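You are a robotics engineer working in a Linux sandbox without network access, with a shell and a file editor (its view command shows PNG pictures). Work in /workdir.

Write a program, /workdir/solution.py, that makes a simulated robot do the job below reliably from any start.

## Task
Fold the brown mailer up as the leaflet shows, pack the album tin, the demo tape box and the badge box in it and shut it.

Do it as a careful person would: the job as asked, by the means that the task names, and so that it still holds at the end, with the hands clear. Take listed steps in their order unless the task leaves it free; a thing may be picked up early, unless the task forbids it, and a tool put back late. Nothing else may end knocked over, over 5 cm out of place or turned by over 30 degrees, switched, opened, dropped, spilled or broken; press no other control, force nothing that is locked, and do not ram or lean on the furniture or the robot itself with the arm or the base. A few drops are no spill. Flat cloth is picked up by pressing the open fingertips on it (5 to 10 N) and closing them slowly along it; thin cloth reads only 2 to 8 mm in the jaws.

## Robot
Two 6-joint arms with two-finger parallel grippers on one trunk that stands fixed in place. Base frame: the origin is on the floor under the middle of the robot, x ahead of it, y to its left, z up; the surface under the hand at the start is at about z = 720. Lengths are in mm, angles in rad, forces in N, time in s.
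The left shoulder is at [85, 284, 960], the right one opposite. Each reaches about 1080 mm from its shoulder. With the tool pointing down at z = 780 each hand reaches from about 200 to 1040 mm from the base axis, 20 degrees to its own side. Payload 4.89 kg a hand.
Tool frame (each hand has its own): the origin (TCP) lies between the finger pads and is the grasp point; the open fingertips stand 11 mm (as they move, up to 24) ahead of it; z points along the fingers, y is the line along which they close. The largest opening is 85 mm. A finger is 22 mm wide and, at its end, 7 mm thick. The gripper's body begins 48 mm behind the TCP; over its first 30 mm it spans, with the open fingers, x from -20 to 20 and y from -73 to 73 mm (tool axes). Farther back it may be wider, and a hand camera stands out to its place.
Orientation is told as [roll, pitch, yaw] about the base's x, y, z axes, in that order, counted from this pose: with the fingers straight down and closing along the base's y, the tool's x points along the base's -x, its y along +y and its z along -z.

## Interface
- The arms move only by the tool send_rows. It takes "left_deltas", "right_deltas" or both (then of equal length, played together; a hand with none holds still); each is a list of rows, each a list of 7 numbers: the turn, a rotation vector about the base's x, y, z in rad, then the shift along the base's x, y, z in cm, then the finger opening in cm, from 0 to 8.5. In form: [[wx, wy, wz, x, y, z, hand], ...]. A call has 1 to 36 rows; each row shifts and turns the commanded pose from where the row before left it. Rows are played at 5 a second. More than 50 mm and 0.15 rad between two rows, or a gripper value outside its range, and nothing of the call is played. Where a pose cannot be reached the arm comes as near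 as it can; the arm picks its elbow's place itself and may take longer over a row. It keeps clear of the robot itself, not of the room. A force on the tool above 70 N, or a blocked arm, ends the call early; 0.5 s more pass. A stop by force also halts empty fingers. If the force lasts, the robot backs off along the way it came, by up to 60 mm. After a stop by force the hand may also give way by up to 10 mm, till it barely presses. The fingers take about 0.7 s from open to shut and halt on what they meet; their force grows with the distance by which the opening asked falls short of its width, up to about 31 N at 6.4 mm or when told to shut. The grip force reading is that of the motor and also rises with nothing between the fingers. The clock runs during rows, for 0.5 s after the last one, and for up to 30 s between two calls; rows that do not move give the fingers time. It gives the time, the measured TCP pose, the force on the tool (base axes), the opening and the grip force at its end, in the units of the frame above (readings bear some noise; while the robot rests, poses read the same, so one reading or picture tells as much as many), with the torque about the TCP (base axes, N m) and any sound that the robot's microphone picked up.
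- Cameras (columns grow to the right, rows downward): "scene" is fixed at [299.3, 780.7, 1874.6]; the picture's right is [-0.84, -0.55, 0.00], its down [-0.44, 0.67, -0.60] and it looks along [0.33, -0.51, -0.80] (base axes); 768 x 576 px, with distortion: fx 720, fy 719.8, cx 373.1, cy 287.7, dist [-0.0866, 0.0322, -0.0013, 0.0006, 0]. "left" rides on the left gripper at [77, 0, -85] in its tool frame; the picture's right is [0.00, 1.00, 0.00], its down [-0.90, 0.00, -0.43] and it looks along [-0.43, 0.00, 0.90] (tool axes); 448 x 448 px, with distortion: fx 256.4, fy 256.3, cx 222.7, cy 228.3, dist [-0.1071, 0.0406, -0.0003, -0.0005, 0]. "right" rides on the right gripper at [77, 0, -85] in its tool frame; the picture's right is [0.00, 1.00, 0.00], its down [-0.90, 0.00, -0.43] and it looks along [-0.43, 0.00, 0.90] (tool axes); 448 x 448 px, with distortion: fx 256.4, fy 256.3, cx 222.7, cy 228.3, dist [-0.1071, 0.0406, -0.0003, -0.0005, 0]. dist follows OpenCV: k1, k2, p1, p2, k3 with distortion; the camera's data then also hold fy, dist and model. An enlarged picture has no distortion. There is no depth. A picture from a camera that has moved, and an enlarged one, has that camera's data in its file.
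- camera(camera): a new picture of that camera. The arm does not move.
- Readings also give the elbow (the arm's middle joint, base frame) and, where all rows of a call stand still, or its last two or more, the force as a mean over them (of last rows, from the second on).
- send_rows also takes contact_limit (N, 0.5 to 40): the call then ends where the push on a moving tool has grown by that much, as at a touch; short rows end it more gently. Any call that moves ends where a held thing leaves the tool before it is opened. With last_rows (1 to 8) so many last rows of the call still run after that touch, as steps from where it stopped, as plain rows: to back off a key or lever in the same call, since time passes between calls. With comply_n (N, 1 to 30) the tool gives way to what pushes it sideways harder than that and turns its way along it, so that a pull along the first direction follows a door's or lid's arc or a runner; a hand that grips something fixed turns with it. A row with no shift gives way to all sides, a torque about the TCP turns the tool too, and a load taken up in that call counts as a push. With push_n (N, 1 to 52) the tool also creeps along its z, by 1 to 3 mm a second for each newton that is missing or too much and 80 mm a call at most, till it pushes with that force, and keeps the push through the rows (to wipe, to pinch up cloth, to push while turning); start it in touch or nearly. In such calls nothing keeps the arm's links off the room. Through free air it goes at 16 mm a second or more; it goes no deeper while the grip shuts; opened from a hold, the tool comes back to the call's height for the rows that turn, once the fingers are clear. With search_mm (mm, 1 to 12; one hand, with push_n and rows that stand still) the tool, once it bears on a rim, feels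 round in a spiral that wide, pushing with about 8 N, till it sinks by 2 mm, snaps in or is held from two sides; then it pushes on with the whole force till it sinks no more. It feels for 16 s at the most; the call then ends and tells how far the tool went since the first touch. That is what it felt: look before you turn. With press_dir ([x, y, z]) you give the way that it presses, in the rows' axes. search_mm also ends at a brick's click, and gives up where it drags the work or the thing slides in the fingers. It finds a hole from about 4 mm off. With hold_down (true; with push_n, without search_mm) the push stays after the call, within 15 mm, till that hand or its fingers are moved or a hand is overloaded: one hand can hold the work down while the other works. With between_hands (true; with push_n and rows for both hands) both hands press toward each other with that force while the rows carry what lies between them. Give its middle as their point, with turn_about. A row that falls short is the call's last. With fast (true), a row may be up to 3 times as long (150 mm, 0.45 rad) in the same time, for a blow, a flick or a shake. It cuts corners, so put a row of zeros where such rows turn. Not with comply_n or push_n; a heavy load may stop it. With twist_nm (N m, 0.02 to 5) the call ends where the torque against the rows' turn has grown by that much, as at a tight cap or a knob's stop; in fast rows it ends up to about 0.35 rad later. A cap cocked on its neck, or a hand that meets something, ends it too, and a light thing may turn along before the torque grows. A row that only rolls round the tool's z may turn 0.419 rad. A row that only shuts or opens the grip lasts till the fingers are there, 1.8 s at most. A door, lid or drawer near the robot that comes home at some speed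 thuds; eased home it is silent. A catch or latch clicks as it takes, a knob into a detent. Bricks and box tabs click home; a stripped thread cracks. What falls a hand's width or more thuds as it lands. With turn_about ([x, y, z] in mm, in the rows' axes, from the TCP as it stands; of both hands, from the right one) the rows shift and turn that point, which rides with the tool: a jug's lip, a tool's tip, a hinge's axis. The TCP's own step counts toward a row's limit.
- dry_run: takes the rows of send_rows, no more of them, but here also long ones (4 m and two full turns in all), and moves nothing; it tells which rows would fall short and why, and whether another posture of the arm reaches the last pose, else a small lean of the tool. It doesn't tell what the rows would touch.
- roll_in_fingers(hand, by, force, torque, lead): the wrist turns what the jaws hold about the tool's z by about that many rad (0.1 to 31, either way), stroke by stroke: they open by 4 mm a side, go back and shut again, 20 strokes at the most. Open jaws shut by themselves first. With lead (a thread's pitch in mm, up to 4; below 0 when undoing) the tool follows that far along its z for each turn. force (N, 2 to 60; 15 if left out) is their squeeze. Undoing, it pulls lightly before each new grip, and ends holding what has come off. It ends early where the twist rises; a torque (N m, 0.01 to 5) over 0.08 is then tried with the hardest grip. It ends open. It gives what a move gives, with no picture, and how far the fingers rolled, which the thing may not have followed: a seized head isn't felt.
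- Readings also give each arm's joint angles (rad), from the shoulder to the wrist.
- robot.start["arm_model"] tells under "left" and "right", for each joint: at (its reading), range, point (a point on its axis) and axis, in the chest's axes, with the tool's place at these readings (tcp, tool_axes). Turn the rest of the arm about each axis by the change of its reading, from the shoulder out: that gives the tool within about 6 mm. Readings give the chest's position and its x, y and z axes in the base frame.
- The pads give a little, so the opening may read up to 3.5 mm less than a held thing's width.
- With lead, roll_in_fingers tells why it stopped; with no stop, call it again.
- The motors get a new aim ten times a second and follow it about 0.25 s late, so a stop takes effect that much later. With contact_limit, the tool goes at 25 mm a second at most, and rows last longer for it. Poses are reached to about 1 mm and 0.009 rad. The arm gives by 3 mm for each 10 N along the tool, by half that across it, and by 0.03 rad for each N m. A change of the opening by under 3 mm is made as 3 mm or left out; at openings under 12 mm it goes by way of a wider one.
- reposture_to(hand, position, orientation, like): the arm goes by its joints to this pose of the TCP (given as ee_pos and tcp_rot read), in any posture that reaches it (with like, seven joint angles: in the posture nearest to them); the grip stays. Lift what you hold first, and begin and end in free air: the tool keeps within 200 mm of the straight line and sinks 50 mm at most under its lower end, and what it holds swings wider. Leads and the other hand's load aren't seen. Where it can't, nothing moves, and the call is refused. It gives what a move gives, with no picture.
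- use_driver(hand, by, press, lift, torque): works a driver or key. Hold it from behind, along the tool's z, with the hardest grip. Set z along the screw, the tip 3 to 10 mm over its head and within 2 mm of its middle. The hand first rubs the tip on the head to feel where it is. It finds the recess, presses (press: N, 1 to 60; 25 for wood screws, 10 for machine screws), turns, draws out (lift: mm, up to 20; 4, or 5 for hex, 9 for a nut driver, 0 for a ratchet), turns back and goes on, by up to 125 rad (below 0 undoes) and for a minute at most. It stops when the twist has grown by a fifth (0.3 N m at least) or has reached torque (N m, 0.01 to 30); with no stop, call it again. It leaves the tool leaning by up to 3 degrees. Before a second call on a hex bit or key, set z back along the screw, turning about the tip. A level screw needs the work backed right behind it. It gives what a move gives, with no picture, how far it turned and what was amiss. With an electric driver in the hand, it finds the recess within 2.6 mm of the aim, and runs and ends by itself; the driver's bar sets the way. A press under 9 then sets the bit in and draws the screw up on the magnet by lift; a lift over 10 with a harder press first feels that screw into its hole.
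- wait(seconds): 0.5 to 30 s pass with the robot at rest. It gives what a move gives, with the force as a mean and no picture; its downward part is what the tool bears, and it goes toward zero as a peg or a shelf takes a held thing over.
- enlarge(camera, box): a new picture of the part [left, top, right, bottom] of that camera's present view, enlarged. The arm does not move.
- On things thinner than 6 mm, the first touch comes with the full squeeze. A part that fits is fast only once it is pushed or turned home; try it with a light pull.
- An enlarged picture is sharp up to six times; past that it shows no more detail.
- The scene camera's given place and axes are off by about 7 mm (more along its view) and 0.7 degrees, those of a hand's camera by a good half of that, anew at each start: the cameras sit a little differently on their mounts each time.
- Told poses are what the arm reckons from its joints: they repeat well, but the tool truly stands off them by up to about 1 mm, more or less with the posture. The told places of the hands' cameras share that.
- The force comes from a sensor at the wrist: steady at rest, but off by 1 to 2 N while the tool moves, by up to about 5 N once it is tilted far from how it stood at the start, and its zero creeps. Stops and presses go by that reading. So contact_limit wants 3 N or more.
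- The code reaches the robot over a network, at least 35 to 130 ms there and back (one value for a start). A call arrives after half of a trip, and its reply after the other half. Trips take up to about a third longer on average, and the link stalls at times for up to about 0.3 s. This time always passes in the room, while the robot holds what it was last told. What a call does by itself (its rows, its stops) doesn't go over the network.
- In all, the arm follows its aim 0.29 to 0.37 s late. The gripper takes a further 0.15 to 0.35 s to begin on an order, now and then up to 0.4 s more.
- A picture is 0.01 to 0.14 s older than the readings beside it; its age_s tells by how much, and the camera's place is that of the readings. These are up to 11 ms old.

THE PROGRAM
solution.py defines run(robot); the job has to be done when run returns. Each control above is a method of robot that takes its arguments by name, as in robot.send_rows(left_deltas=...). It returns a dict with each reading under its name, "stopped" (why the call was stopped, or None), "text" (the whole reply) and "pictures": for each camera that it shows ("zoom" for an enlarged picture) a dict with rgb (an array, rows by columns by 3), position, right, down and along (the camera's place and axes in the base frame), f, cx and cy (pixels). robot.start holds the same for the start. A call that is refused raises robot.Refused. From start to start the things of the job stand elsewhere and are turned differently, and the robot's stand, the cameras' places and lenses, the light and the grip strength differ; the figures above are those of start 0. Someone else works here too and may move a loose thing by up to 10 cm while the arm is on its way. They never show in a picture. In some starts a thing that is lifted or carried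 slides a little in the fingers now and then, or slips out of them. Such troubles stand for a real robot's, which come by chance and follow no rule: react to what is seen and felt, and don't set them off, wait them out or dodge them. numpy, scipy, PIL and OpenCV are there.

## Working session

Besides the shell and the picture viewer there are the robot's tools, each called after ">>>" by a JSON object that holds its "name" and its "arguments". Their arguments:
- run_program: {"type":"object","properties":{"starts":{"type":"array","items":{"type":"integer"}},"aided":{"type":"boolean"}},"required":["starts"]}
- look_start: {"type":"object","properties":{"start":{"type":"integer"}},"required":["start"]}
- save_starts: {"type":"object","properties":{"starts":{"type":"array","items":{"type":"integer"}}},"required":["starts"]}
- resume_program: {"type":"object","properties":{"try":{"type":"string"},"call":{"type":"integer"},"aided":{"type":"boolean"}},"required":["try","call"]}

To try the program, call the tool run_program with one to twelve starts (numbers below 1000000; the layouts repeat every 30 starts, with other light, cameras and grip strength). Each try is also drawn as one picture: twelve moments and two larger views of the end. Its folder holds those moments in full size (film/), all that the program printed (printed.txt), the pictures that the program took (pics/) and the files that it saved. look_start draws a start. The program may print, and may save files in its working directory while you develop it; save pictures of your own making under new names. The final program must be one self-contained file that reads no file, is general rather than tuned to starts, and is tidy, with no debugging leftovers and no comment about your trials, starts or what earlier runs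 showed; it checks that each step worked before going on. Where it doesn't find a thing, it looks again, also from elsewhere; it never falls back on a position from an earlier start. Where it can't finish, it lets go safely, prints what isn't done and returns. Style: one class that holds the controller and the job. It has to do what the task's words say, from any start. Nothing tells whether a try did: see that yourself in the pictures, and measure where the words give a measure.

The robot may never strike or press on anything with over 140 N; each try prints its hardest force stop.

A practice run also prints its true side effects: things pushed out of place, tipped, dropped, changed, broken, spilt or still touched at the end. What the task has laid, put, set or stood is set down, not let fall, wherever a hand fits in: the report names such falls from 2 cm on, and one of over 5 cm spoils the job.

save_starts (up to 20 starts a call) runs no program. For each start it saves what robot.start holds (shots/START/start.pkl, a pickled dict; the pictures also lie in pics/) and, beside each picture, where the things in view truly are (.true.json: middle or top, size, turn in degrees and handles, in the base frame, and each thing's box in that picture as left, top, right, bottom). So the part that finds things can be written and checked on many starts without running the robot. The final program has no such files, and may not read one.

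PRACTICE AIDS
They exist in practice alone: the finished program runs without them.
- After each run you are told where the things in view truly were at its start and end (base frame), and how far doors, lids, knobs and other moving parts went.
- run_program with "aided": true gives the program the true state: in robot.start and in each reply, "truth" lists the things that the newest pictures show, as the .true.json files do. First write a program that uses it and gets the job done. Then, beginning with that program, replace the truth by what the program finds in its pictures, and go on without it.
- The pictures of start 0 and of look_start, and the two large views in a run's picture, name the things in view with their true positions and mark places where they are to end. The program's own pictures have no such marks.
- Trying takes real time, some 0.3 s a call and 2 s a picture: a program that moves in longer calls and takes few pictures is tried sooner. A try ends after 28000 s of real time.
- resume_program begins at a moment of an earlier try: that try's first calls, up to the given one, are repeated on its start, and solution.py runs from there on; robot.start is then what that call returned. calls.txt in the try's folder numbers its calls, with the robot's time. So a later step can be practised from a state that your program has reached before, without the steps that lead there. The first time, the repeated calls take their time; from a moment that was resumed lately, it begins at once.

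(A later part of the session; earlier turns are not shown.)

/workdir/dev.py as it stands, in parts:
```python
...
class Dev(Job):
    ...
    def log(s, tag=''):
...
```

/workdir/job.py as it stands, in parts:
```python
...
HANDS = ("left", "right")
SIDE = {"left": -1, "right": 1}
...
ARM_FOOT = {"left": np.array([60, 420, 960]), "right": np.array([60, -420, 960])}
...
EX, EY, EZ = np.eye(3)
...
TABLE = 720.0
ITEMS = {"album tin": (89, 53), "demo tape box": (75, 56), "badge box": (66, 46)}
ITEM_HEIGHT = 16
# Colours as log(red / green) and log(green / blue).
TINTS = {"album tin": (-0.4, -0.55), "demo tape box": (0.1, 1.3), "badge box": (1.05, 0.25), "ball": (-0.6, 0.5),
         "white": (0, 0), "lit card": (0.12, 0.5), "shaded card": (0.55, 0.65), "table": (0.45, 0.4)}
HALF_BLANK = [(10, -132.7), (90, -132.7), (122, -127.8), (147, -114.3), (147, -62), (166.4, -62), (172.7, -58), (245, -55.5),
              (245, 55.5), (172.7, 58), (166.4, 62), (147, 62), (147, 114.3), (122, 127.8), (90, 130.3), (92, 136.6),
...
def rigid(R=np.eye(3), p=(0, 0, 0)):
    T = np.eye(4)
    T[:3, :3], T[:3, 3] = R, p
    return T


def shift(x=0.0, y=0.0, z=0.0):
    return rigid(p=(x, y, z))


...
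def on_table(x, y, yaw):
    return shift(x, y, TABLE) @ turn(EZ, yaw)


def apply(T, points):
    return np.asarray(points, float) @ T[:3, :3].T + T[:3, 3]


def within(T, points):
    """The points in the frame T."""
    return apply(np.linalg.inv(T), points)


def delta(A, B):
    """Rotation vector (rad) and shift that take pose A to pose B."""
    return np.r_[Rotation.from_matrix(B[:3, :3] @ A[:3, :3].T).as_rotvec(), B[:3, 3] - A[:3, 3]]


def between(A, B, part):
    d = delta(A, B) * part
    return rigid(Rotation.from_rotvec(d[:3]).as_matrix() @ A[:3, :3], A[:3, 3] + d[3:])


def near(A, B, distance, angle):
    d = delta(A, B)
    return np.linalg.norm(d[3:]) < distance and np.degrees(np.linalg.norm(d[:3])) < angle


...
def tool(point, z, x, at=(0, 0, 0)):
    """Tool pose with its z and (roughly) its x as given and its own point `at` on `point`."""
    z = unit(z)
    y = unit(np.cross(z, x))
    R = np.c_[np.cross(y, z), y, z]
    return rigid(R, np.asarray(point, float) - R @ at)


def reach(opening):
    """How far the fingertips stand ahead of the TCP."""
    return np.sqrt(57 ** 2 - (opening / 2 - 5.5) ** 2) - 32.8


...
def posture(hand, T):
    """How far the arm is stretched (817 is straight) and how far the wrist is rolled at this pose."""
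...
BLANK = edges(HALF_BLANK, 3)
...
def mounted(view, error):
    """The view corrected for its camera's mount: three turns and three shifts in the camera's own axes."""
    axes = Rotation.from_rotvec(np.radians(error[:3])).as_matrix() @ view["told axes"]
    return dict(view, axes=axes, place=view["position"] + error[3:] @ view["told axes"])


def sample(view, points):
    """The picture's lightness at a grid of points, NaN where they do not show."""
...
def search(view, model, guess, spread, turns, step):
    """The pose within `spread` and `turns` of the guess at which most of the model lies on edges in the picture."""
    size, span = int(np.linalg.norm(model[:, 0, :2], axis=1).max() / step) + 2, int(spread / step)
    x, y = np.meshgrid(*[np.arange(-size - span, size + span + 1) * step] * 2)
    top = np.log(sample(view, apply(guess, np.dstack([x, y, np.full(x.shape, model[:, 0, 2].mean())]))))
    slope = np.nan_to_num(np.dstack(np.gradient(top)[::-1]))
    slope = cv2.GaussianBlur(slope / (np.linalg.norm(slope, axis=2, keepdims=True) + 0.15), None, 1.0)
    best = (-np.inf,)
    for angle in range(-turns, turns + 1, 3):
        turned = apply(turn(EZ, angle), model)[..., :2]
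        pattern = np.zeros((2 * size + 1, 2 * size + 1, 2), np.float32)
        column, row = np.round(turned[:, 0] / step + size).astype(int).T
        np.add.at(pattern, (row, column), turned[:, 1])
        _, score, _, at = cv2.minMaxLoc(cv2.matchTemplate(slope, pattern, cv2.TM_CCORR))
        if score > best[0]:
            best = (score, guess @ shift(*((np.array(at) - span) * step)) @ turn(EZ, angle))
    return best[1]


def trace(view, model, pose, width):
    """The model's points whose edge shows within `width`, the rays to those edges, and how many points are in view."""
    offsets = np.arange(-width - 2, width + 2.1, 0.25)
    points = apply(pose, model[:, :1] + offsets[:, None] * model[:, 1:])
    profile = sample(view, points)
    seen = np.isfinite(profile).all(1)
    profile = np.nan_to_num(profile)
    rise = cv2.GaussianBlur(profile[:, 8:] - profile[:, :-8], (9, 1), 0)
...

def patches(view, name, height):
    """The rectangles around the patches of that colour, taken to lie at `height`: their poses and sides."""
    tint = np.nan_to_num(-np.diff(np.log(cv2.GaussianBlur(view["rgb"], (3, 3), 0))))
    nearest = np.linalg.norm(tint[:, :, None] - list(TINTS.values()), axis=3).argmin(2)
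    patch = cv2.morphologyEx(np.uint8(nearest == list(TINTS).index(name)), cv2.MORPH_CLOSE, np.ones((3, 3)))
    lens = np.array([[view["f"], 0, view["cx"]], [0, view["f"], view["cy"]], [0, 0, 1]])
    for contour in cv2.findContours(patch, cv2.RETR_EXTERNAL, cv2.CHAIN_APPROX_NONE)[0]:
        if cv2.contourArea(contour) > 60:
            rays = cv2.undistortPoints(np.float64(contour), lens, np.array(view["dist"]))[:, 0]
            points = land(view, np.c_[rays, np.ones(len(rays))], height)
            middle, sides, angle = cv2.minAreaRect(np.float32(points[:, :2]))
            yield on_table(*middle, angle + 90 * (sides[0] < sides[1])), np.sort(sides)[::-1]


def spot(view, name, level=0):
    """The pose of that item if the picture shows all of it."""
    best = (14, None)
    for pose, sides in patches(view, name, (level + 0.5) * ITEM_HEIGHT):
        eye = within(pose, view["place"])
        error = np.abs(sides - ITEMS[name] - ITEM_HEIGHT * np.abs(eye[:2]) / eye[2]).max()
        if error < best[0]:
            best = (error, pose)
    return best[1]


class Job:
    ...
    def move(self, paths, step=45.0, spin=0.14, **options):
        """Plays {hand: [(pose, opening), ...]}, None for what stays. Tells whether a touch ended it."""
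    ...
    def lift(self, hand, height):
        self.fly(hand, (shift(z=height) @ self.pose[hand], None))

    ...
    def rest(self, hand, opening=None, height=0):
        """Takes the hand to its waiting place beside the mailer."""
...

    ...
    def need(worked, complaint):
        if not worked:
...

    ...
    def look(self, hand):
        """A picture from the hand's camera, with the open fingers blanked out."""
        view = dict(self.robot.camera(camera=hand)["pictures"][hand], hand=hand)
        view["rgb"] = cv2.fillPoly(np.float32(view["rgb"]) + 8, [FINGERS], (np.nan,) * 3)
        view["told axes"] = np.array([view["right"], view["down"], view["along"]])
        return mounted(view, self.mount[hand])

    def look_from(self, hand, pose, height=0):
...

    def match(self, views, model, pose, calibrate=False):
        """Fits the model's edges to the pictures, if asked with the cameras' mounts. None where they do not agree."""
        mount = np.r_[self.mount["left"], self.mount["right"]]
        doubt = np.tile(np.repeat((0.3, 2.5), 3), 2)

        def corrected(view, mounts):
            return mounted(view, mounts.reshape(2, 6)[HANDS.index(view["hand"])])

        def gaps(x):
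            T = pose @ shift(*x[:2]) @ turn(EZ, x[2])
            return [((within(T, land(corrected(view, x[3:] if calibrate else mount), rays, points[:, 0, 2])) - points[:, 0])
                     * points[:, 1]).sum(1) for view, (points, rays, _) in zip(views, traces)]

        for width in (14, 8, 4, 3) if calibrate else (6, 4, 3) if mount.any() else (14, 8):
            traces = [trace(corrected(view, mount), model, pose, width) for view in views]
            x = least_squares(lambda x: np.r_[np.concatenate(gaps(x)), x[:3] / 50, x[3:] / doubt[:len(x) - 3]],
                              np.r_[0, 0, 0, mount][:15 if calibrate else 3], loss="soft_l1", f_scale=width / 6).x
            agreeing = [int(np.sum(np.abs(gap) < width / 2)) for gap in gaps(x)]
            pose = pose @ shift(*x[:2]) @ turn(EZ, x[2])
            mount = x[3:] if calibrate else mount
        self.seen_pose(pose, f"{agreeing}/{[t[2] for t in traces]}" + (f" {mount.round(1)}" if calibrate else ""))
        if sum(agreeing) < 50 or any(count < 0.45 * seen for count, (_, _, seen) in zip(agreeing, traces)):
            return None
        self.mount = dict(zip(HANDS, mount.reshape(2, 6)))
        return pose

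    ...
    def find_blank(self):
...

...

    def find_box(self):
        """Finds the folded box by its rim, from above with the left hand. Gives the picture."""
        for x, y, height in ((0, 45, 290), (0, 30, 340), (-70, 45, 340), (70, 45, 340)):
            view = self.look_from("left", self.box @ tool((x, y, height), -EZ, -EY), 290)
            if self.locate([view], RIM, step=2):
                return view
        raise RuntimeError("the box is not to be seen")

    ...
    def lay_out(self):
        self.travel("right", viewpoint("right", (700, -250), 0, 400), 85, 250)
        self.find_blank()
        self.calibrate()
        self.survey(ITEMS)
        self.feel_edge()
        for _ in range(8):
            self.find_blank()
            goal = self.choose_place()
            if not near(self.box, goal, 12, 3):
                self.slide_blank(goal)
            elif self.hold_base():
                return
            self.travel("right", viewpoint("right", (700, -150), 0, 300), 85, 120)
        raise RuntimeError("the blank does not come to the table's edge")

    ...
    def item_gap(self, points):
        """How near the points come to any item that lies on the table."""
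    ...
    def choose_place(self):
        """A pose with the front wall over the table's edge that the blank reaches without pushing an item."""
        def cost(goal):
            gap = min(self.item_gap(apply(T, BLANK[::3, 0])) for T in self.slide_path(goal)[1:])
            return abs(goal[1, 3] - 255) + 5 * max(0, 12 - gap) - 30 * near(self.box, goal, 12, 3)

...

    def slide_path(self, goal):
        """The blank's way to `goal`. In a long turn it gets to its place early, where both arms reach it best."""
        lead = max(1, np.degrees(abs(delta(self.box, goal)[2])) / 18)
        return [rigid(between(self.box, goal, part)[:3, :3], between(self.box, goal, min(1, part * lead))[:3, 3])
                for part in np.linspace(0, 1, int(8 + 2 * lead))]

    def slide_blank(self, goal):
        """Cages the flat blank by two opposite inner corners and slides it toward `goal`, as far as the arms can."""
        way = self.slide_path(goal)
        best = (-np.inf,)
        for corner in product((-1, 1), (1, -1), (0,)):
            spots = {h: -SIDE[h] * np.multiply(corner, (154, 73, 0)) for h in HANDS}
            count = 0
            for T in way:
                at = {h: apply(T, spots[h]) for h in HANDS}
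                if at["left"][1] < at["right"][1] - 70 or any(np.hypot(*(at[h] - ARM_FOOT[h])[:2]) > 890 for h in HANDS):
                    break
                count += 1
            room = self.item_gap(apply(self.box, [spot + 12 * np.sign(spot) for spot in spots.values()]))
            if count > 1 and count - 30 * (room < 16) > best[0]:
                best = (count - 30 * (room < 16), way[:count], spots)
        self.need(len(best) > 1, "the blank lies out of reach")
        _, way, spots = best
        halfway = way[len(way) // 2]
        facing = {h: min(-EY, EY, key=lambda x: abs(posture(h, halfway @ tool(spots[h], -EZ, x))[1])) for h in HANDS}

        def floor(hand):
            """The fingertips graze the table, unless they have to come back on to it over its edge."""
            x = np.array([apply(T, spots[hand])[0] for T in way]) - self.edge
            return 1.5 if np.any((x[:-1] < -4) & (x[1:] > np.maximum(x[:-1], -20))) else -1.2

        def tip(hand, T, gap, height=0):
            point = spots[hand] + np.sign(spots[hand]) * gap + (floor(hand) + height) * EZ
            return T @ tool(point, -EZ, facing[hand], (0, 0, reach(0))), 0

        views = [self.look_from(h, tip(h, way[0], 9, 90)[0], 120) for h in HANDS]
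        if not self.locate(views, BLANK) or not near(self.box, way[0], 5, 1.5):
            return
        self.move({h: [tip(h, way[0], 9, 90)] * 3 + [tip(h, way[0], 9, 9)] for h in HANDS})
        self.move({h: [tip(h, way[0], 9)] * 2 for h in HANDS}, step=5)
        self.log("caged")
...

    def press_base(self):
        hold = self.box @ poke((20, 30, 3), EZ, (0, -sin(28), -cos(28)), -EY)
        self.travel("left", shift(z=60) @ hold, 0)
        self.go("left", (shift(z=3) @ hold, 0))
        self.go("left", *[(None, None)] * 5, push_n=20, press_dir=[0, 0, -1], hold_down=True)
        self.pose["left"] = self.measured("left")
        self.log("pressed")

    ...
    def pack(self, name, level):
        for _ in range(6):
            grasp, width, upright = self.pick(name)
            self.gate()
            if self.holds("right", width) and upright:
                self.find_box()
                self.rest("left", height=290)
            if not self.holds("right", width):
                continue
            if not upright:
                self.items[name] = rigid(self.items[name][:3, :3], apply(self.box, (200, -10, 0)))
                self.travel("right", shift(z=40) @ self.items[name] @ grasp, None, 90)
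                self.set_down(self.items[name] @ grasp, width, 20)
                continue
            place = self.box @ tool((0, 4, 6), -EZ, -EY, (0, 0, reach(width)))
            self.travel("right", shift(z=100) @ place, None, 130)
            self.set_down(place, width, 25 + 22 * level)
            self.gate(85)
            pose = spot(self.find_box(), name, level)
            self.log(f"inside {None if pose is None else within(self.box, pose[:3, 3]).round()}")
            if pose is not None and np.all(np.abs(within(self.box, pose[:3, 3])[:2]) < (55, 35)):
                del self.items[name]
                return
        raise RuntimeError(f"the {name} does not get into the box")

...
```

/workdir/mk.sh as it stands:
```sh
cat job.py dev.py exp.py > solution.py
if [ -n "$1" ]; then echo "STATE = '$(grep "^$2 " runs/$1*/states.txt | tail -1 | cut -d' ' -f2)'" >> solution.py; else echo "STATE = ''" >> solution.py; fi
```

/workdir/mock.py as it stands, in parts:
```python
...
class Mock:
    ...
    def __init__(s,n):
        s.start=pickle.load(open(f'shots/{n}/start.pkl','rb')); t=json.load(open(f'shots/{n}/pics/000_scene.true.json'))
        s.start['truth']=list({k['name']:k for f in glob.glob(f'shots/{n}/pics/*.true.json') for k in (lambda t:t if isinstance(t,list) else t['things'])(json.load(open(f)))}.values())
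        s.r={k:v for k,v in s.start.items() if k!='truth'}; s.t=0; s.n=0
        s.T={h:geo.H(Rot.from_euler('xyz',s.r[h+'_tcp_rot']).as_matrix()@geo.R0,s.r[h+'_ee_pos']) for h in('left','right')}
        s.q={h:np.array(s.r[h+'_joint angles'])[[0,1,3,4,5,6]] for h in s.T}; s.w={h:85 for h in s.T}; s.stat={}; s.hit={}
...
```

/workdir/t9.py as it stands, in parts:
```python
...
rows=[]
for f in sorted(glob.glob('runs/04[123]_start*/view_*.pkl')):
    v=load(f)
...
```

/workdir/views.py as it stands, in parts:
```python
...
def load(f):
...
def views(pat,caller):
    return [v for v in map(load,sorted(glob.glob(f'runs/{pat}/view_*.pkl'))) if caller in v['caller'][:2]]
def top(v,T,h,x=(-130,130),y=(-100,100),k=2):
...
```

View /workdir/tmp/m.png

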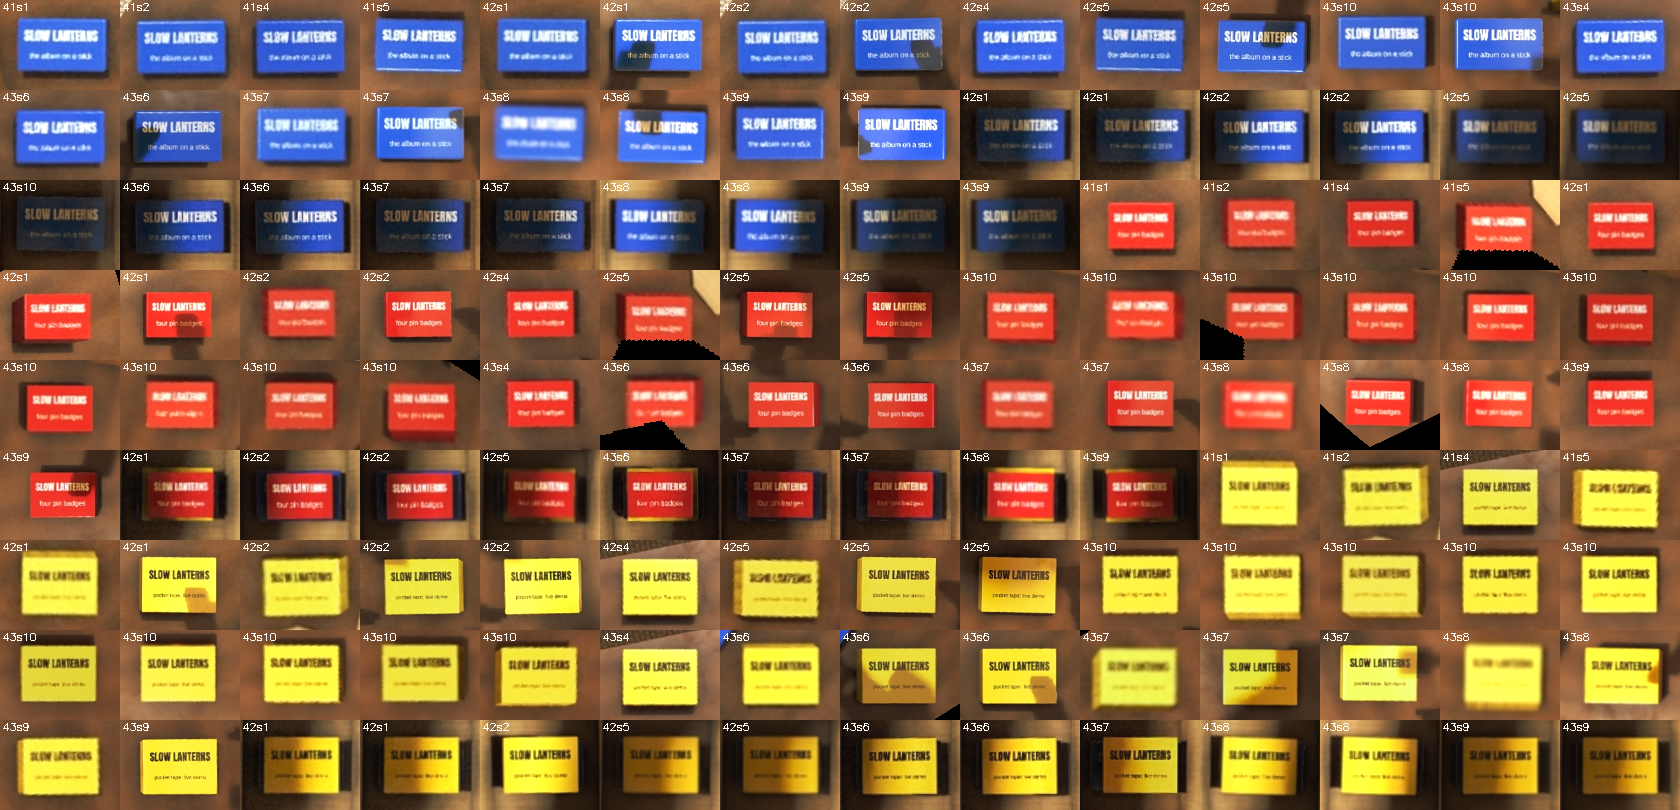

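```bash
cd /workdir && cat > t10.py <<'E'
import pickle,numpy as np,cv2,job as m
rows=pickle.load(open('tmp/rows.pkl','rb'))
W=700; img=np.full((W,2*W,3),255,np.uint8)
def px(t,o): return (np.c_[(t[:,0]+1.2)/3*W+o*W,W-(t[:,1]+1.2)/3.6*W]).astype(int)
col={'album tin':(255,0,0),'badge box':(0,0,255),'demo tape box':(0,200,200)}
for what in (0,1):
  for n,i,f,im in rows:
    rgb=cv2.GaussianBlur(np.float32(im[...,::-1]),(3,3),0); t=-np.diff(np.log(rgb+1e-3)); a,b=m.ITEMS[n]
    X,Y=np.meshgrid(np.arange(-60,60),np.arange(45,-45,-1))
    ins=(abs(X)<a/2-5)&(abs(Y)<b/2-5)&(Y<-b/2+12); out=((abs(X)>52)|(abs(Y)>38))&(rgb.min(2)>6)
    sel=ins if what else out
    for p in px(t[sel][::3 if what else 9],int(i)):
        if 0<=p[0]<2*W and 0<=p[1]<W: img[p[1],p[0]]=col[n] if what else (120,120,120)
for o in (0,1):
    for k,v in m.TINTS.items():
        p=px(np.array([v]),o)[0]; cv2.circle(img,tuple(map(int,p)),5,(0,160,0),2); cv2.putText(img,k,(int(p[0])+6,int(p[1])),0,.45,(0,110,0))
    for g in np.arange(-1,2.4,.5):
        p=px(np.array([[g,g]]),o)[0]; cv2.putText(img,str(g),(int(p[0]),W-5),0,.4,0); cv2.putText(img,str(g),(o*W,int(p[1])),0,.4,0)
cv2.imwrite('tmp/m.png',img)
E
python3 t10.py
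```

```text
(no output)
```

View /workdir/tmp/m.png

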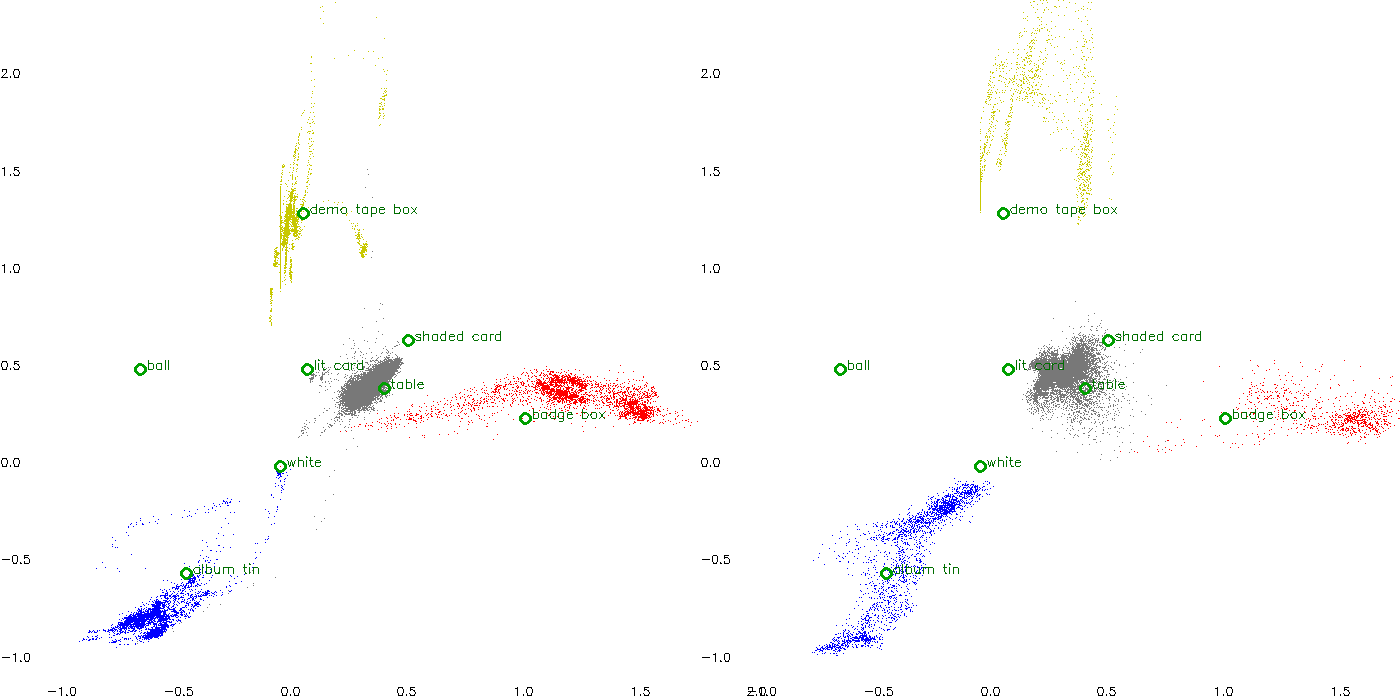

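>>> {"name": "save_starts", "arguments": {"starts": [30,31,32,33,34,35,36,37,38,39,40,41,42,43,44,45,46,47,48,49]}}

```text
shots/30: start.pkl, pics/000_scene.true.json, pics/000_right.true.json, pics/000_left.true.json
shots/31: start.pkl, pics/000_scene.true.json, pics/000_right.true.json, pics/000_left.true.json
shots/32: start.pkl, pics/000_scene.true.json, pics/000_right.true.json, pics/000_left.true.json
shots/33: start.pkl, pics/000_scene.true.json, pics/000_right.true.json, pics/000_left.true.json
shots/34: start.pkl, pics/000_scene.true.json, pics/000_right.true.json, pics/000_left.true.json
shots/35: start.pkl, pics/000_scene.true.json, pics/000_right.true.json, pics/000_left.true.json
shots/36: start.pkl, pics/000_scene.true.json, pics/000_right.true.json, pics/000_left.true.json
shots/37: start.pkl, pics/000_scene.true.json, pics/000_right.true.json, pics/000_left.true.json
shots/38: start.pkl, pics/000_scene.true.json, pics/000_right.true.json, pics/000_left.true.json
shots/39: start.pkl, pics/000_scene.true.json, pics/000_right.true.json, pics/000_left.true.json
shots/40: start.pkl, pics/000_scene.true.json, pics/000_right.true.json, pics/000_left.true.json
shots/41: start.pkl, pics/000_scene.true.json, pics/000_right.true.json, pics/000_left.true.json
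shots/42: start.pkl, pics/000_scene.true.json, pics/000_right.true.json, pics/000_left.true.json
shots/43: start.pkl, pics/000_scene.true.json, pics/000_right.true.json, pics/000_left.true.json
shots/44: start.pkl, pics/000_scene.true.json, pics/000_right.true.json, pics/000_left.true.json
shots/45: start.pkl, pics/000_scene.true.json, pics/000_right.true.json, pics/000_left.true.json
shots/46: start.pkl, pics/000_scene.true.json, pics/000_right.true.json, pics/000_left.true.json
shots/47: start.pkl, pics/000_scene.true.json, pics/000_right.true.json, pics/000_left.true.json
shots/48: start.pkl, pics/000_scene.true.json, pics/000_right.true.json, pics/000_left.true.json
shots/49: start.pkl, pics/000_scene.true.json, pics/000_right.true.json, pics/000_left.true.json
```

```bash
cd /workdir && cp job.py job_044.py && python3 - <<'E'
s=open('job.py').read()
s=s.replace('''# Colours as log(red / green) and log(green / blue).
TINTS = {"album tin": (-0.4, -0.55), "demo tape box": (0.1, 1.3), "badge box": (1.05, 0.25), "ball": (-0.6, 0.5),
         "white": (0, 0), "lit card": (0.12, 0.5), "shaded card": (0.55, 0.65), "table": (0.45, 0.4)}
''','''# Colours, lit and shaded, as log(red / green) and log(green / blue). The last one does not occur in the box.
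TINTS = (("album tin", -0.3, -0.35), ("demo tape box", -0.05, 1.0), ("demo tape box", 0.35, 1.35), ("badge box", 1.0, 0.25),
         ("ball", -0.6, 0.5), ("card", 0.12, 0.45), ("card", 0.5, 0.6), ("table", 0.42, 0.35), ("white", 0, 0))
''')
s=s.replace('''def patches(view, name, height):''','''def patches(view, name, height, tints=TINTS):''')
s=s.replace('''    tint = np.nan_to_num(-np.diff(np.log(cv2.GaussianBlur(view["rgb"], (3, 3), 0))))
    nearest = np.linalg.norm(tint[:, :, None] - list(TINTS.values()), axis=3).argmin(2)
    patch = cv2.morphologyEx(np.uint8(nearest == list(TINTS).index(name)), cv2.MORPH_CLOSE, np.ones((3, 3)))
''','''    tint = np.nan_to_num(-np.diff(np.log(cv2.GaussianBlur(view["rgb"], (3, 3), 0))), nan=0.4)
    nearest = np.linalg.norm(tint[:, :, None] - [t[1:] for t in tints], axis=3).argmin(2)
    patch = cv2.morphologyEx(np.uint8([t[0] == name for t in tints])[nearest], cv2.MORPH_CLOSE, np.ones((3, 3)))
''')
s=s.replace('''def spot(view, name, level=0):
    """The pose of that item if the picture shows all of it."""
    best = (14, None)
    for pose, sides in patches(view, name, (level + 0.5) * ITEM_HEIGHT):''','''def spot(view, name):
    """The pose of that item if the picture shows all of it on the table."""
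    best = (14, None)
    for pose, sides in patches(view, name, ITEM_HEIGHT / 2):''')
s=s.replace('''    return best[1]


class Job:''','''    return best[1]


def inside(view, name, box, level):
    """Whether the picture shows that item in the box, on top of `level` others."""
    return any(np.all(np.abs(within(box, pose[:3, 3])[:2]) < (70, 45)) and np.prod(sides) > 0.4 * np.prod(ITEMS[name])
               for pose, sides in patches(view, name, (level + 1) * ITEM_HEIGHT, TINTS[:-1]))


class Job:''')
s=s.replace('''            pose = spot(self.find_box(), name, level)
            self.log(f"inside {None if pose is None else within(self.box, pose[:3, 3]).round()}")
            if pose is not None and np.all(np.abs(within(self.box, pose[:3, 3])[:2]) < (55, 35)):
''','''            if inside(self.find_box(), name, self.box, level):
''')
open('job.py','w').write(s)
E
cat > t11.py <<'E'
import pickle,glob,json,sys,numpy as np,cv2,job as m,job_044 as old
from views import *
def startviews():
    for d in sorted(glob.glob('shots/*')):
        st=pickle.load(open(d+'/start.pkl','rb'))
        for h in m.HANDS:
            v=dict(st['pictures'][h]); v['raw']=v['rgb']; v['rgb']=cv2.fillPoly(np.float32(v['rgb'])+8,[m.FINGERS],(np.nan,)*3); v['told axes']=np.array([v['right'],v['down'],v['along']]); v=m.mounted(v,np.zeros(6))
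            t=json.load(open(f'{d}/pics/000_scene.true.json')); t=t if isinstance(t,list) else t['things']; t2=json.load(open(f'{d}/pics/000_{h}.true.json')); t+=t2 if isinstance(t2,list) else t2['things']
            v['truth']={k['name']:k for k in t}; v['file']=d+h; yield v
def runviews(pat):
    for f in sorted(glob.glob(f'runs/{pat}/view_*.pkl')):
        v=load(f)
        if v['caller'][0]=='pick' or v['caller'][1]=='survey': yield v
import itertools
st={'old':[0,0,0],'new':[0,0,0]}; E={'old':[],'new':[]}
for v in itertools.chain(startviews(),runviews('04[123]_start*')):
    for n,(a,b) in m.ITEMS.items():
        t=v['truth'].get(n)
        if not t: continue
        T=m.on_table(*t['centre'][:2],t['yaw'])
        vis=t['centre'][2]<730 and np.isfinite(m.sample(v,m.apply(T,np.dstack([*np.mgrid[-a/2-3:a/2+4:6j,-b/2-3:b/2+4:6j],np.full((6,6),12)])))).all()
        for k,M in (('old',old),('new',m)):
            p=M.spot(v,n)
            if p is None:
                if vis: st[k][1]+=1; print('miss',k,v['file'],n,[s.round() for q,s in M.patches(v,n,8) if m.near(q,q*1,1,1) and np.linalg.norm(q[:2,3]-T[:2,3])<50])
            else:
                e=np.linalg.norm(p[:2,3]-T[:2,3])
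                if e>20: st[k][2]+=1; print('FALSE',k,v['file'],n,p[:2,3].round(),t['centre'])
                else:
                    st[k][0]+=1
                    if v.get('caller',[0])[0]=='pick': E[k].append((e,abs((np.degrees(m.delta(p,T)[2])+90)%180-90)))
print(st,{k:(np.mean(e,0).round(1),np.max(e,0).round(1)) for k,e in E.items()})
for f in sorted(glob.glob('runs/04[23]_start*/view_*.pkl')):
    v=load(f)
    if v['caller'][1:3]==['find_box','pack']:
        ins={n:t['centre'][2] for n,t in v['truth'].items() if n in m.ITEMS and np.abs(m.within(v['true'],t['centre'])[:2]).max()<30 and t['centre'][2]<770}
        topn=max(ins,key=ins.get) if ins else None
        got=[n for n in m.ITEMS if m.inside(v,n,v['true'],max(0,len(ins)-1))]
        if (topn and topn not in got) or any(n not in ins for n in got): print('inside',f,list(ins),got)
E
python3 t11.py
```

```text
miss old shots/10right demo tape box [array([60.,  9.]), array([92., 46.])]
FALSE old shots/18right demo tape box [1006.   14.] [991.0, 32.0, 728.0]
FALSE new shots/18right demo tape box [1006.   13.] [991.0, 32.0, 728.0]
FALSE old shots/19right badge box [950.  30.] [937.0, 50.0, 728.0]
FALSE new shots/19right badge box [950.  29.] [937.0, 50.0, 728.0]
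miss old shots/39right demo tape box [array([58.,  9.]), array([95., 49.])]
{'old': [225, 2, 2], 'new': [227, 0, 2]} {'old': (array([2.6, 1.3]), array([17.6, 24.1])), 'new': (array([2.6, 1.3]), array([17.6, 24.1]))}
```

```bash
cd /workdir && cat > t12.py <<'E'
from views import *
for f in sorted(glob.glob('runs/04[123]_start*/view_*.pkl')):
    v=load(f)
    if v['caller'][0]=='pick':
        for n in m.ITEMS:
            t=v['truth'].get(n); p=m.spot(v,n)
            if t and p is not None:
                T=m.on_table(*t['centre'][:2],t['yaw']); e=np.linalg.norm(p[:2,3]-T[:2,3]); a=abs((np.degrees(m.delta(p,T)[2])+90)%180-90)
                if e>3.5 or a>2: print(f,n,round(e,1),round(a,1),'dist from cam axis',np.round(m.within(p,v['place'])))
E
python3 t12.py
cat > t13.py <<'E'
from views import *
import pickle
for d in sorted(glob.glob('runs/04[23]_start*')):
    vs=views(d[5:],'<listcomp>')+[v for v in views(d[5:],'slide_blank')]
    vs=[v for v in map(load,sorted(glob.glob(d+'/view_*.pkl'))) if 'slide_blank' in v['caller'][:3]]
    st=pickle.loads(bytes.fromhex(open(d+'/states.txt').readline().split()[1]))
    for a,b in zip(vs[::2],vs[1::2]):
        j=m.Job.__new__(m.Job); j.mount=st['mount']; out=[]; j.seen_pose=lambda p,t:out.append(t)
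        p=j.match([a,b],m.BLANK,a['box'])
        print(a['file'][5:],out,None if p is None else m.delta(a['box'],p)[[3,4,2]].round(2)*[1,1,57])
E
python3 t13.py
```

```text
runs/042_start5/view_139.pkl badge box 17.6 24.1 dist from cam axis [-172.  -84.  165.]
runs/043_start8/view_117.pkl badge box 4.6 1.4 dist from cam axis [ 96. -48. 183.]
runs/043_start8/view_136.pkl badge box 4.4 1.2 dist from cam axis [-76. -58. 182.]
runs/043_start9/view_130.pkl badge box 3.8 0.1 dist from cam axis [ 95.  33. 176.]
042_start1/view_025.pkl ['[119, 123]/[145, 146]'] [-0.65 -0.37  0.  ]
042_start2/view_025.pkl ['[82, 79]/[147, 146]'] [-1.26  2.32 -0.57]
042_start4/view_025.pkl ['[97, 97]/[144, 136]'] [ 0.38 -1.03  0.  ]
042_start4/view_036.pkl ['[70, 89]/[142, 135]'] [-1.33 -0.51 -0.57]
042_start5/view_025.pkl ['[123, 109]/[147, 141]'] [-0.48 -0.38  0.57]
043_start10/view_025.pkl ['[105, 106]/[143, 140]'] [-0.57 -0.84  0.  ]
043_start4/view_025.pkl ['[92, 88]/[143, 135]'] [-0.06 -0.82  0.  ]
043_start4/view_037.pkl ['[66, 82]/[138, 134]'] [-1.39 -0.46 -0.57]
043_start4/view_044.pkl ['[67, 81]/[142, 133]'] [-1.13 -0.52 -0.57]
043_start4/view_055.pkl ['[70, 79]/[141, 134]'] [-1.47  0.15 -0.57]
043_start4/view_062.pkl ['[71, 76]/[143, 132]'] [-1.01 -0.21 -0.57]
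043_start4/view_073.pkl ['[69, 74]/[139, 132]'] [-0.99  0.12 -0.57]
043_start4/view_084.pkl ['[66, 77]/[138, 132]'] [-1.19  0.18 -0.57]
043_start4/view_095.pkl ['[72, 84]/[141, 132]'] [-0.87 -0.31 -0.57]
043_start6/view_025.pkl ['[112, 123]/[164, 139]'] [-0.64  0.31 -0.  ]
043_start6/view_036.pkl ['[112, 116]/[159, 136]'] [-0.32  0.46 -0.  ]
043_start7/view_025.pkl ['[120, 114]/[144, 149]'] [0.31 0.54 0.  ]
043_start8/view_025.pkl ['[113, 83]/[147, 153]'] [-1.91  0.13  0.57]
043_start9/view_025.pkl ['[116, 125]/[163, 141]'] [-0.38  0.22 -0.  ]
043_start9/view_036.pkl ['[124, 117]/[162, 141]'] [-0.19  0.57 -0.  ]
```

```bash
cd /workdir && python3 - <<'E'
s=open('job.py').read()
a=s.index('    def slide_path(self, goal):'); b=s.index('    def press_base(self):')
s=s[:a]+'''    def slide_path(self, goal):
        """The blank's way to `goal`. A long turn is made farther in on the table, where both arms reach it well."""
        angle = np.degrees(abs(delta(self.box, goal)[2]))
        start, end, inner = self.box[:3, 3], goal[:3, 3], goal[:3, 3] + (690 - goal[0, 3], -40, 0)
        knots, places = ((0, 20 / angle, 1 - 35 / angle, 1), (start, inner, inner, end)) if angle > 56 else ((0, 1), (start, end))
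        return [rigid(between(self.box, goal, part)[:3, :3], [np.interp(part, knots, axis) for axis in np.transpose(places)])
                for part in np.linspace(0, 1, int(10 + angle / 8))]

    def choose_cage(self, way):
        """Two opposite inner corners of the blank, and the part of the way for which the arms reach them."""
        best = (-np.inf,)
        for corner in product((-1, 1), (1, -1), (0,)):
            spots = {h: -SIDE[h] * np.multiply(corner, (154, 73, 0)) for h in HANDS}
            count = 0
            for T in way:
                at = {h: apply(T, spots[h]) for h in HANDS}
                if at["left"][1] < at["right"][1] - 70 or any(np.hypot(*(at[h] - ARM_FOOT[h])[:2]) > 890 for h in HANDS):
                    break
                count += 1
            room = self.item_gap(apply(self.box, [spot + 12 * np.sign(spot) for spot in spots.values()]))
            if count > 1 and count - 30 * (room < 16) > best[0]:
                best = (count - 30 * (room < 16), spots, way[:count])
        self.need(len(best) > 1, "the blank lies out of reach")
        return best[1:]

    def slide_blank(self, goal, depth):
        """Cages the flat blank between the fingertips and slides it toward `goal`. Tells whether they stumbled."""
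        spots, way = self.choose_cage(self.slide_path(goal))
        halfway = way[len(way) // 2]
        facing = {h: min(-EY, EY, key=lambda x: abs(posture(h, halfway @ tool(spots[h], -EZ, x))[1])) for h in HANDS}

        def floor(hand):
            """The fingertips graze the table, unless they have to come back on to it over its edge."""
            x = np.array([apply(T, spots[hand])[0] for T in way]) - self.edge
            return 1.5 if np.any((x[:-1] < -4) & (x[1:] > np.maximum(x[:-1], -20))) else -depth

        def tip(hand, T, gap, height=0):
            point = spots[hand] + np.sign(spots[hand]) * gap + (floor(hand) + height) * EZ
            return T @ tool(point, -EZ, facing[hand], (0, 0, reach(0))), 0

        if not self.stays([self.look_from(h, tip(h, way[0], 9, 90)[0], 120) for h in HANDS]):
            return False
        self.move({h: [tip(h, way[0], 9, 90)] * 3 + [tip(h, way[0], 9, 9)] for h in HANDS})
        self.move({h: [tip(h, way[0], 9)] * 2 for h in HANDS}, step=5)
        self.log("caged")
        stumbled = self.move({h: [*[tip(h, T, 3) for T in way], tip(h, way[-1], 7)] for h in HANDS}, 8, 0.05, contact_limit=20)
        self.log("slid")
        self.move({h: [(shift(z=90) @ self.pose[h], 0)] for h in HANDS})
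        self.box = self.box if stumbled else way[-1]
        return stumbled

    def stays(self, views):
        """Whether the flat blank still lies as it was seen."""
        pose = self.match(views, BLANK, self.box, share=0.3)
        return pose is not None and near(self.box, pose, 6, 2.5)

    def hold_base(self):
        """Presses the base down with the left hand and tells whether the blank has stayed in its place."""
        self.rest("right", 85, 120)
        self.press_base()
        if self.stays([self.look("right")]):
            return True
        self.lift("left", 130)
        return False

'''+s[b:]
s=s.replace('''        for _ in range(8):
            self.find_blank()
            goal = self.choose_place()
            if not near(self.box, goal, 12, 3):
                self.slide_blank(goal)
''','''        stumbles = 0
        for _ in range(12):
            self.find_blank()
            goal = self.choose_place()
            if not near(self.box, goal, 13, 3.5):
                stumbles += self.slide_blank(goal, 1.2 - min(stumbles, 2))
''')
s=s.replace("- 30 * near(self.box, goal, 12, 3)","- 30 * near(self.box, goal, 13, 3.5)")
s=s.replace('def match(self, views, model, pose, calibrate=False):','def match(self, views, model, pose, calibrate=False, share=0.45):')
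s=s.replace('count < 0.45 * seen','count < share * seen')
open('job.py','w').write(s)
E
cat > t14.py <<'E'
import numpy as np,job as m,itertools,collections
res=collections.Counter()
for edge in (498,548,598):
  for x,y in itertools.product((655,710,765),(120,200,280)):
    if x-edge<100: continue
    line=''
    for yaw in range(-260,100,15):
        j=m.Job.__new__(m.Job); j.items={}; j.edge=edge; j.box=m.on_table(x,y,yaw); n=0; off=0
        try:
            while n<9:
                g=j.choose_place()
                if m.near(j.box,g,13,3.5): break
                sp,way=j.choose_cage(j.slide_path(g)); j.box=way[-1]; n+=1
                P=np.array([[m.apply(T,sp[h]) for T in way] for h in m.HANDS]); xx=P[...,0]-edge
                off|=np.any((xx[:,:-1]<-4)&(xx[:,1:]>np.maximum(xx[:,:-1],-20)))
            line+=f'{n}{"*" if off else " "}'
        except RuntimeError: line+='X '
    print(edge,x,y,line)
print('            '+''.join(f'{a:<6d}' for a in range(-260,100,45)))
E
python3 t14.py
```

```text
498 655 120 2 2 2 1*1*1 1 1*1*1 1 1 1 1 1 1 1 2 2 2 2 2 2 2 
498 655 200 2 2 2 1*1*1 1 1*1*1 1 1 1 1 1 1 1 2 2 2 2 2 2 2 
498 655 280 2 2 2 1*1*1 1 1*1*1 1 1 1 1 1 1 2*2 2 2 2 2 2 2 
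498 710 120 2 2 2 1 1 1 1 1 1 1 1 1 1 1 1 1 1 2 2 2 2 2 2 2 
498 710 200 2 2 2 1 1 1 1 1 1 1 1 1 1 1 1 1 2 2 2 2 2 2 2 2 
498 710 280 2 2 2 1 1 1 1 1 1 1 1 1 1 1 1 X 2 2 2 2 2 2 2 3 
498 765 120 2 2 2 X X X 1 1 1 1 1 1 1 1 1 1 X X 2 2 2 2 2 2 
498 765 200 2 2 2 X X 1 1 1 1 1 1 1 1 1 1 X X 2 2 2 2 2 2 3 
498 765 280 2 2 X X 1 1 1 1 1 1 1 1 1 1 X X 2 2 2 2 2 2 3 3 
548 655 120 2*2*2*1*1*1*1*1*1*1*1*1 1 1 1 1 1*2 2 2*2 2 2 2 
548 655 200 2*2*2*1*1*1*1*1*1*1*1*1 1 1 1 1 1*2 2 2*2 2 2 2 
548 655 280 2*2*2*1*1*1*1*1*1*1*1*1 1 1 1 1 2 2 2 2*2 2 2 2 
548 710 120 2*2*2*1*1*1 1 1*1*1 1 1 1 1 1 1 1 2 2 2 2 2 2 2 
548 710 200 2*2*2*1*1*1 1 1*1*1 1 1 1 1 1 1 2 2 2 2 2 2 2 2 
548 710 280 2*2*2*1*1*1 1 1*1*1 1 1 1 1 1 X 2 2 2 2 2 2 2 3 
548 765 120 2*2*2*X X X 1 1 1 1 1 1 1 1 1 1 X X 2 2 2 2 2 2 
548 765 200 2*2*2*X X 1 1 1 1 1 1 1 1 1 1 X X 2 2 2 2 2 2 3 
548 765 280 2*2*X X 1*1 1 1*1 1 1 1 1 1 X X 2 2 2 2 2 2 3 3 
598 710 120 2*2*2*1*1*1*1*1*1*1*1*1 1 1 1 1 1*2 2 2 2 2 2 2 
598 710 200 2*2*2*1*1*1*1*1*1*1*1*1 1 1 1 1 2 2 2 2 2 2 2 2 
598 710 280 2*2*2*1*1*1*1*1*1*1*1*1 1 1 1 X 2 2 2 2 2 2 2 3 
598 765 120 2*2*2*X X X 1 1 1 1 1 1 1 1 1 1 X X 2 2 2 2 2 2 
598 765 200 2*2*2*X X 1*1 1 1*1 1 1 1 1 1 X X 2 2 2 2 2 2 3 
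598 765 280 2*2*X X 1*1*1 1*1*1 1 1 1 1 X X 2 2 2 2 2 2 3 3 
            -260  -215  -170  -125  -80   -35   10    55    
```

```bash
cd /workdir && python3 - <<'E'
s=open('job.py').read()
s=s.replace('''        for corner in product((-1, 1), (1, -1), (0,)):
            spots = {h: -SIDE[h] * np.multiply(corner, (154, 73, 0)) for h in HANDS}
''','''        for x, y, (stretch, cost) in product((-154, 154), (73, -73), ((890, 0), (913, 15))):
            spots = {h: -SIDE[h] * np.array([x, y, 0]) for h in HANDS}
''')
s=s.replace("[:2]) > 890 for h in HANDS):","[:2]) > stretch for h in HANDS):")
s=s.replace('''            room = self.item_gap(apply(self.box, [spot + 12 * np.sign(spot) for spot in spots.values()]))
            if count > 1 and count - 30 * (room < 16) > best[0]:
                best = (count - 30 * (room < 16), spots, way[:count])
''','''            cost += 30 * (self.item_gap(apply(self.box, [spot + 12 * np.sign(spot) for spot in spots.values()])) < 16)
            if count > 1 and count - cost > best[0]:
                best = (count - cost, spots, way[:count])
''')
open('job.py','w').write(s)
E
python3 t14.py | grep X; python3 - <<'E'
import json,glob
for n in range(20):
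    t=json.load(open(f'/workdir/shots/{n}/pics/000_scene.true.json')); t=t if isinstance(t,list) else t['things']; d={k['name']:k for k in t}
    b=d['brown mailer']; k=d.get('red-dot key')
    print(n,b['centre'][:2],b['yaw'],'key',k and k['centre'][:2])
E
```

```text
498 710 280 2 2 2 1 1 1 1 1 1 1 1 1 1 1 1 X 2 2 2 2 2 2 2 3 
498 765 120 2 2 2 2 X 1 1 1 1 1 1 1 1 1 1 1 X 2 2 2 2 2 2 2 
498 765 200 2 2 2 1 1 1 1 1 1 1 1 1 1 1 1 X 2 2 2 2 2 2 2 3 
498 765 280 2 2 X 1 1 1 1 1 1 1 1 1 1 1 X X 2 2 2 2 2 2 3 3 
548 710 280 2*2*2*1*1*1 1 1*1*1 1 1 1 1 1 X 2 2 2 2 2 2 2 3 
548 765 120 2*2*2*2*X 1 1 1 1 1 1 1 1 1 1 1 X 2 2 2 2 2 2 2 
548 765 200 2*2*2*1*1*1 1 1 1 1 1 1 1 1 1 X 2 2 2 2 2 2 2 3 
548 765 280 2*2*X 1*1*1 1 1*1 1 1 1 1 1 X X 2 2 2 2 2 2 3 3 
598 710 280 2*2*2*1*1*1*1*1*1*1*1*1 1 1 1 X 2 2 2 2 2 2 2 3 
598 765 120 2*2*2*2*X 1*1 1 1 1 1 1 1 1 1 1 X 2 2 2 2 2 2 2 
598 765 200 2*2*2*1*1*1*1 1 1*1 1 1 1 1 1 X 2 2 2 2 2 2 2 3 
598 765 280 2*2*X 1*1*1*1 1*1*1 1 1 1 1 X X 2 2 2 2 2 2 3 3 
0 [718.0, 236.0] -103.0 key [678.0, -305.0]
1 [702.0, 146.0] -74.0 key [678.0, -405.0]
2 [718.0, 122.0] -77.0 key [728.0, -255.0]
3 [693.0, 250.0] -86.0 key [678.0, -255.0]
4 [765.0, 160.0] -5.0 key [678.0, -305.0]
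5 [655.0, 257.0] -76.0 key [678.0, -205.0]
6 [713.0, 245.0] -69.0 key [728.0, -255.0]
7 [710.0, 274.0] -140.0 key [678.0, -305.0]
8 [710.0, 242.0] -106.0 key [728.0, -255.0]
9 [730.0, 238.0] -70.0 key [678.0, -305.0]
10 [708.0, 174.0] -68.0 key [628.0, -305.0]
11 [720.0, 276.0] -112.0 key [728.0, -205.0]
12 [737.0, 179.0] -60.0 key [678.0, -205.0]
13 [719.0, 216.0] -92.0 key [728.0, -255.0]
14 [727.0, 172.0] -71.0 key [728.0, -255.0]
15 [698.0, 200.0] -98.0 key [728.0, -255.0]
16 [683.0, 150.0] -63.0 key [678.0, -305.0]
17 [718.0, 253.0] -72.0 key [728.0, -255.0]
18 [707.0, 262.0] -74.0 key [728.0, -255.0]
19 [706.0, 230.0] -76.0 key [728.0, -255.0]
```

```bash
cd /workdir && python3 - <<'E'
s=open('job.py').read()
a=s.index('    def choose_cage(self, way):'); b=s.index('    def slide_blank(')
s=s[:a]+'''    def choose_cage(self, goal):
        """Two opposite inner corners of the blank and as much of its way as the arms reach, else a way to a nearer place."""
        ways = ((self.slide_path(goal), 0), (self.slide_path(rigid(self.box[:3, :3], (680, 200, TABLE))), 50))
        best = (-np.inf,)
        for x, y, (stretch, strain), (way, detour) in product((-154, 154), (73, -73), ((890, 0), (913, 15)), ways):
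            spots = {h: -SIDE[h] * np.array([x, y, 0]) for h in HANDS}
            count = 0
            for T in way:
                at = {h: apply(T, spots[h]) for h in HANDS}
                if at["left"][1] < at["right"][1] - 70 or any(np.hypot(*(at[h] - ARM_FOOT[h])[:2]) > stretch for h in HANDS):
                    break
                count += 1
            cramped = self.item_gap(apply(self.box, [spot + 12 * np.sign(spot) for spot in spots.values()])) < 16
            score = count - strain - detour - 30 * cramped
            if count > 1 and score > best[0]:
                best = (score, spots, way[:count])
        self.need(len(best) > 1, "the blank lies out of reach")
        return best[1:]

'''+s[b:]
s=s.replace("self.choose_cage(self.slide_path(goal))","self.choose_cage(goal)")
open('job.py','w').write(s)
E
sed -i 's/j.choose_cage(j.slide_path(g))/j.choose_cage(g)/' t14.py; python3 t14.py | grep X; sed -n 80,120p mock.py
```

```text
498 765 120 2 2 2 2 X 1 1 1 1 1 1 1 1 1 1 1 X 2 2 2 2 2 2 2 
498 765 280 2 2 X 1 1 1 1 1 1 1 1 1 1 1 X 2 2 2 2 2 2 2 3 3 
548 765 120 2*2*2*2*X 1 1 1 1 1 1 1 1 1 1 1 X 2 2 2 2 2 2 2 
548 765 280 2*2*X 1*1*1 1 1*1 1 1 1 1 1 X 2 2 2 2 2 2 2 3 3 
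598 765 120 2*2*2*2*X 1*1 1 1 1 1 1 1 1 1 1 X 2 2 2 2 2 2 2 
598 765 280 2*2*X 1*1*1*1 1*1*1 1 1 1 1 X 2 2 2 2 2 2 2 3 3 
    g=cg(j,n,f); T=j.items[n]@g[0]
    if 'v' in sys.argv[2]: print('   grasp',n,m.within(j.box,T[:3,3]).round(),'w',g[1],'tilt',round(np.degrees(np.arccos(min(1,-T[2,2])))),np.round(m.posture('right',T)))
    return g
D.choose_grasp=choose
pa=D.pack_all
if 's' in sys.argv[2]: D.fold_walls=lambda j:j.need(0,'enough')
D.pack_all=lambda j:(log(j,'packing'),pa(j))
m.run(R); print('box',JOB[0].box[:2,3].round(),'t',round(R.t))
```

```bash
cd /workdir && cat > t15.py <<'E'
from views import *
import sys
for d in sorted(glob.glob('runs/'+sys.argv[1])):
    seen={}; out=[]
    for f in sorted(glob.glob(d+'/view_*.pkl')):
        v=pickle.load(open(f,'rb'))
        for n,t in v['truth'].items():
            if n in m.ITEMS or 'ball' in n or 'dish' in n:
                c=np.array(t['centre'])
                if n in seen and np.linalg.norm(c-seen[n])>8 and c[2]<731 and 'find_box' not in v['caller']: out.append(f"{f[-7:-4]} {n[:5]} {seen[n][:2]}->{c[:2]}")
                seen[n]=c
    print(d[5:],out)
E
python3 t15.py '04[123]_start*'; sh mk.sh; python3 mock.py 4 sa 548 | cut -c1-150; python3 mock.py 7 sa 548 | cut -c1-150
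```

```text
041_start1 []
041_start2 []
041_start4 []
041_start5 []
042_start1 []
042_start2 ['171 demo  [915. -23.]->[668.  16.]']
042_start4 []
042_start5 ['152 demo  [912. -58.]->[633.  51.]', '184 badge [881. 108.]->[632.  49.]']
043_start10 []
043_start4 []
043_start6 ['180 badge [918.  10.]->[671.  14.]']
043_start7 ['168 demo  [962. -28.]->[624.  52.]']
043_start8 []
043_start9 []
locate       t5  
edge 702     t45  
locate       t49  
caged        t60  
slid         t66  
locate       t74 arm=19 
caged        t83  
slid         t90  
locate       t97  
pressed      t106  
Stopped: enough. Not done: the front and back walls, the side walls, packing, the lid's flap and wings, shutting the lid.
box [636. 255.] t 110
locate       t5  
edge 702     t45  
locate       t49  
caged        t59  
slid         t66  
locate       t73  
pressed      t82  
Stopped: enough. Not done: the front and back walls, the side walls, packing, the lid's flap and wings, shutting the lid.
box [636. 255.] t 86
```

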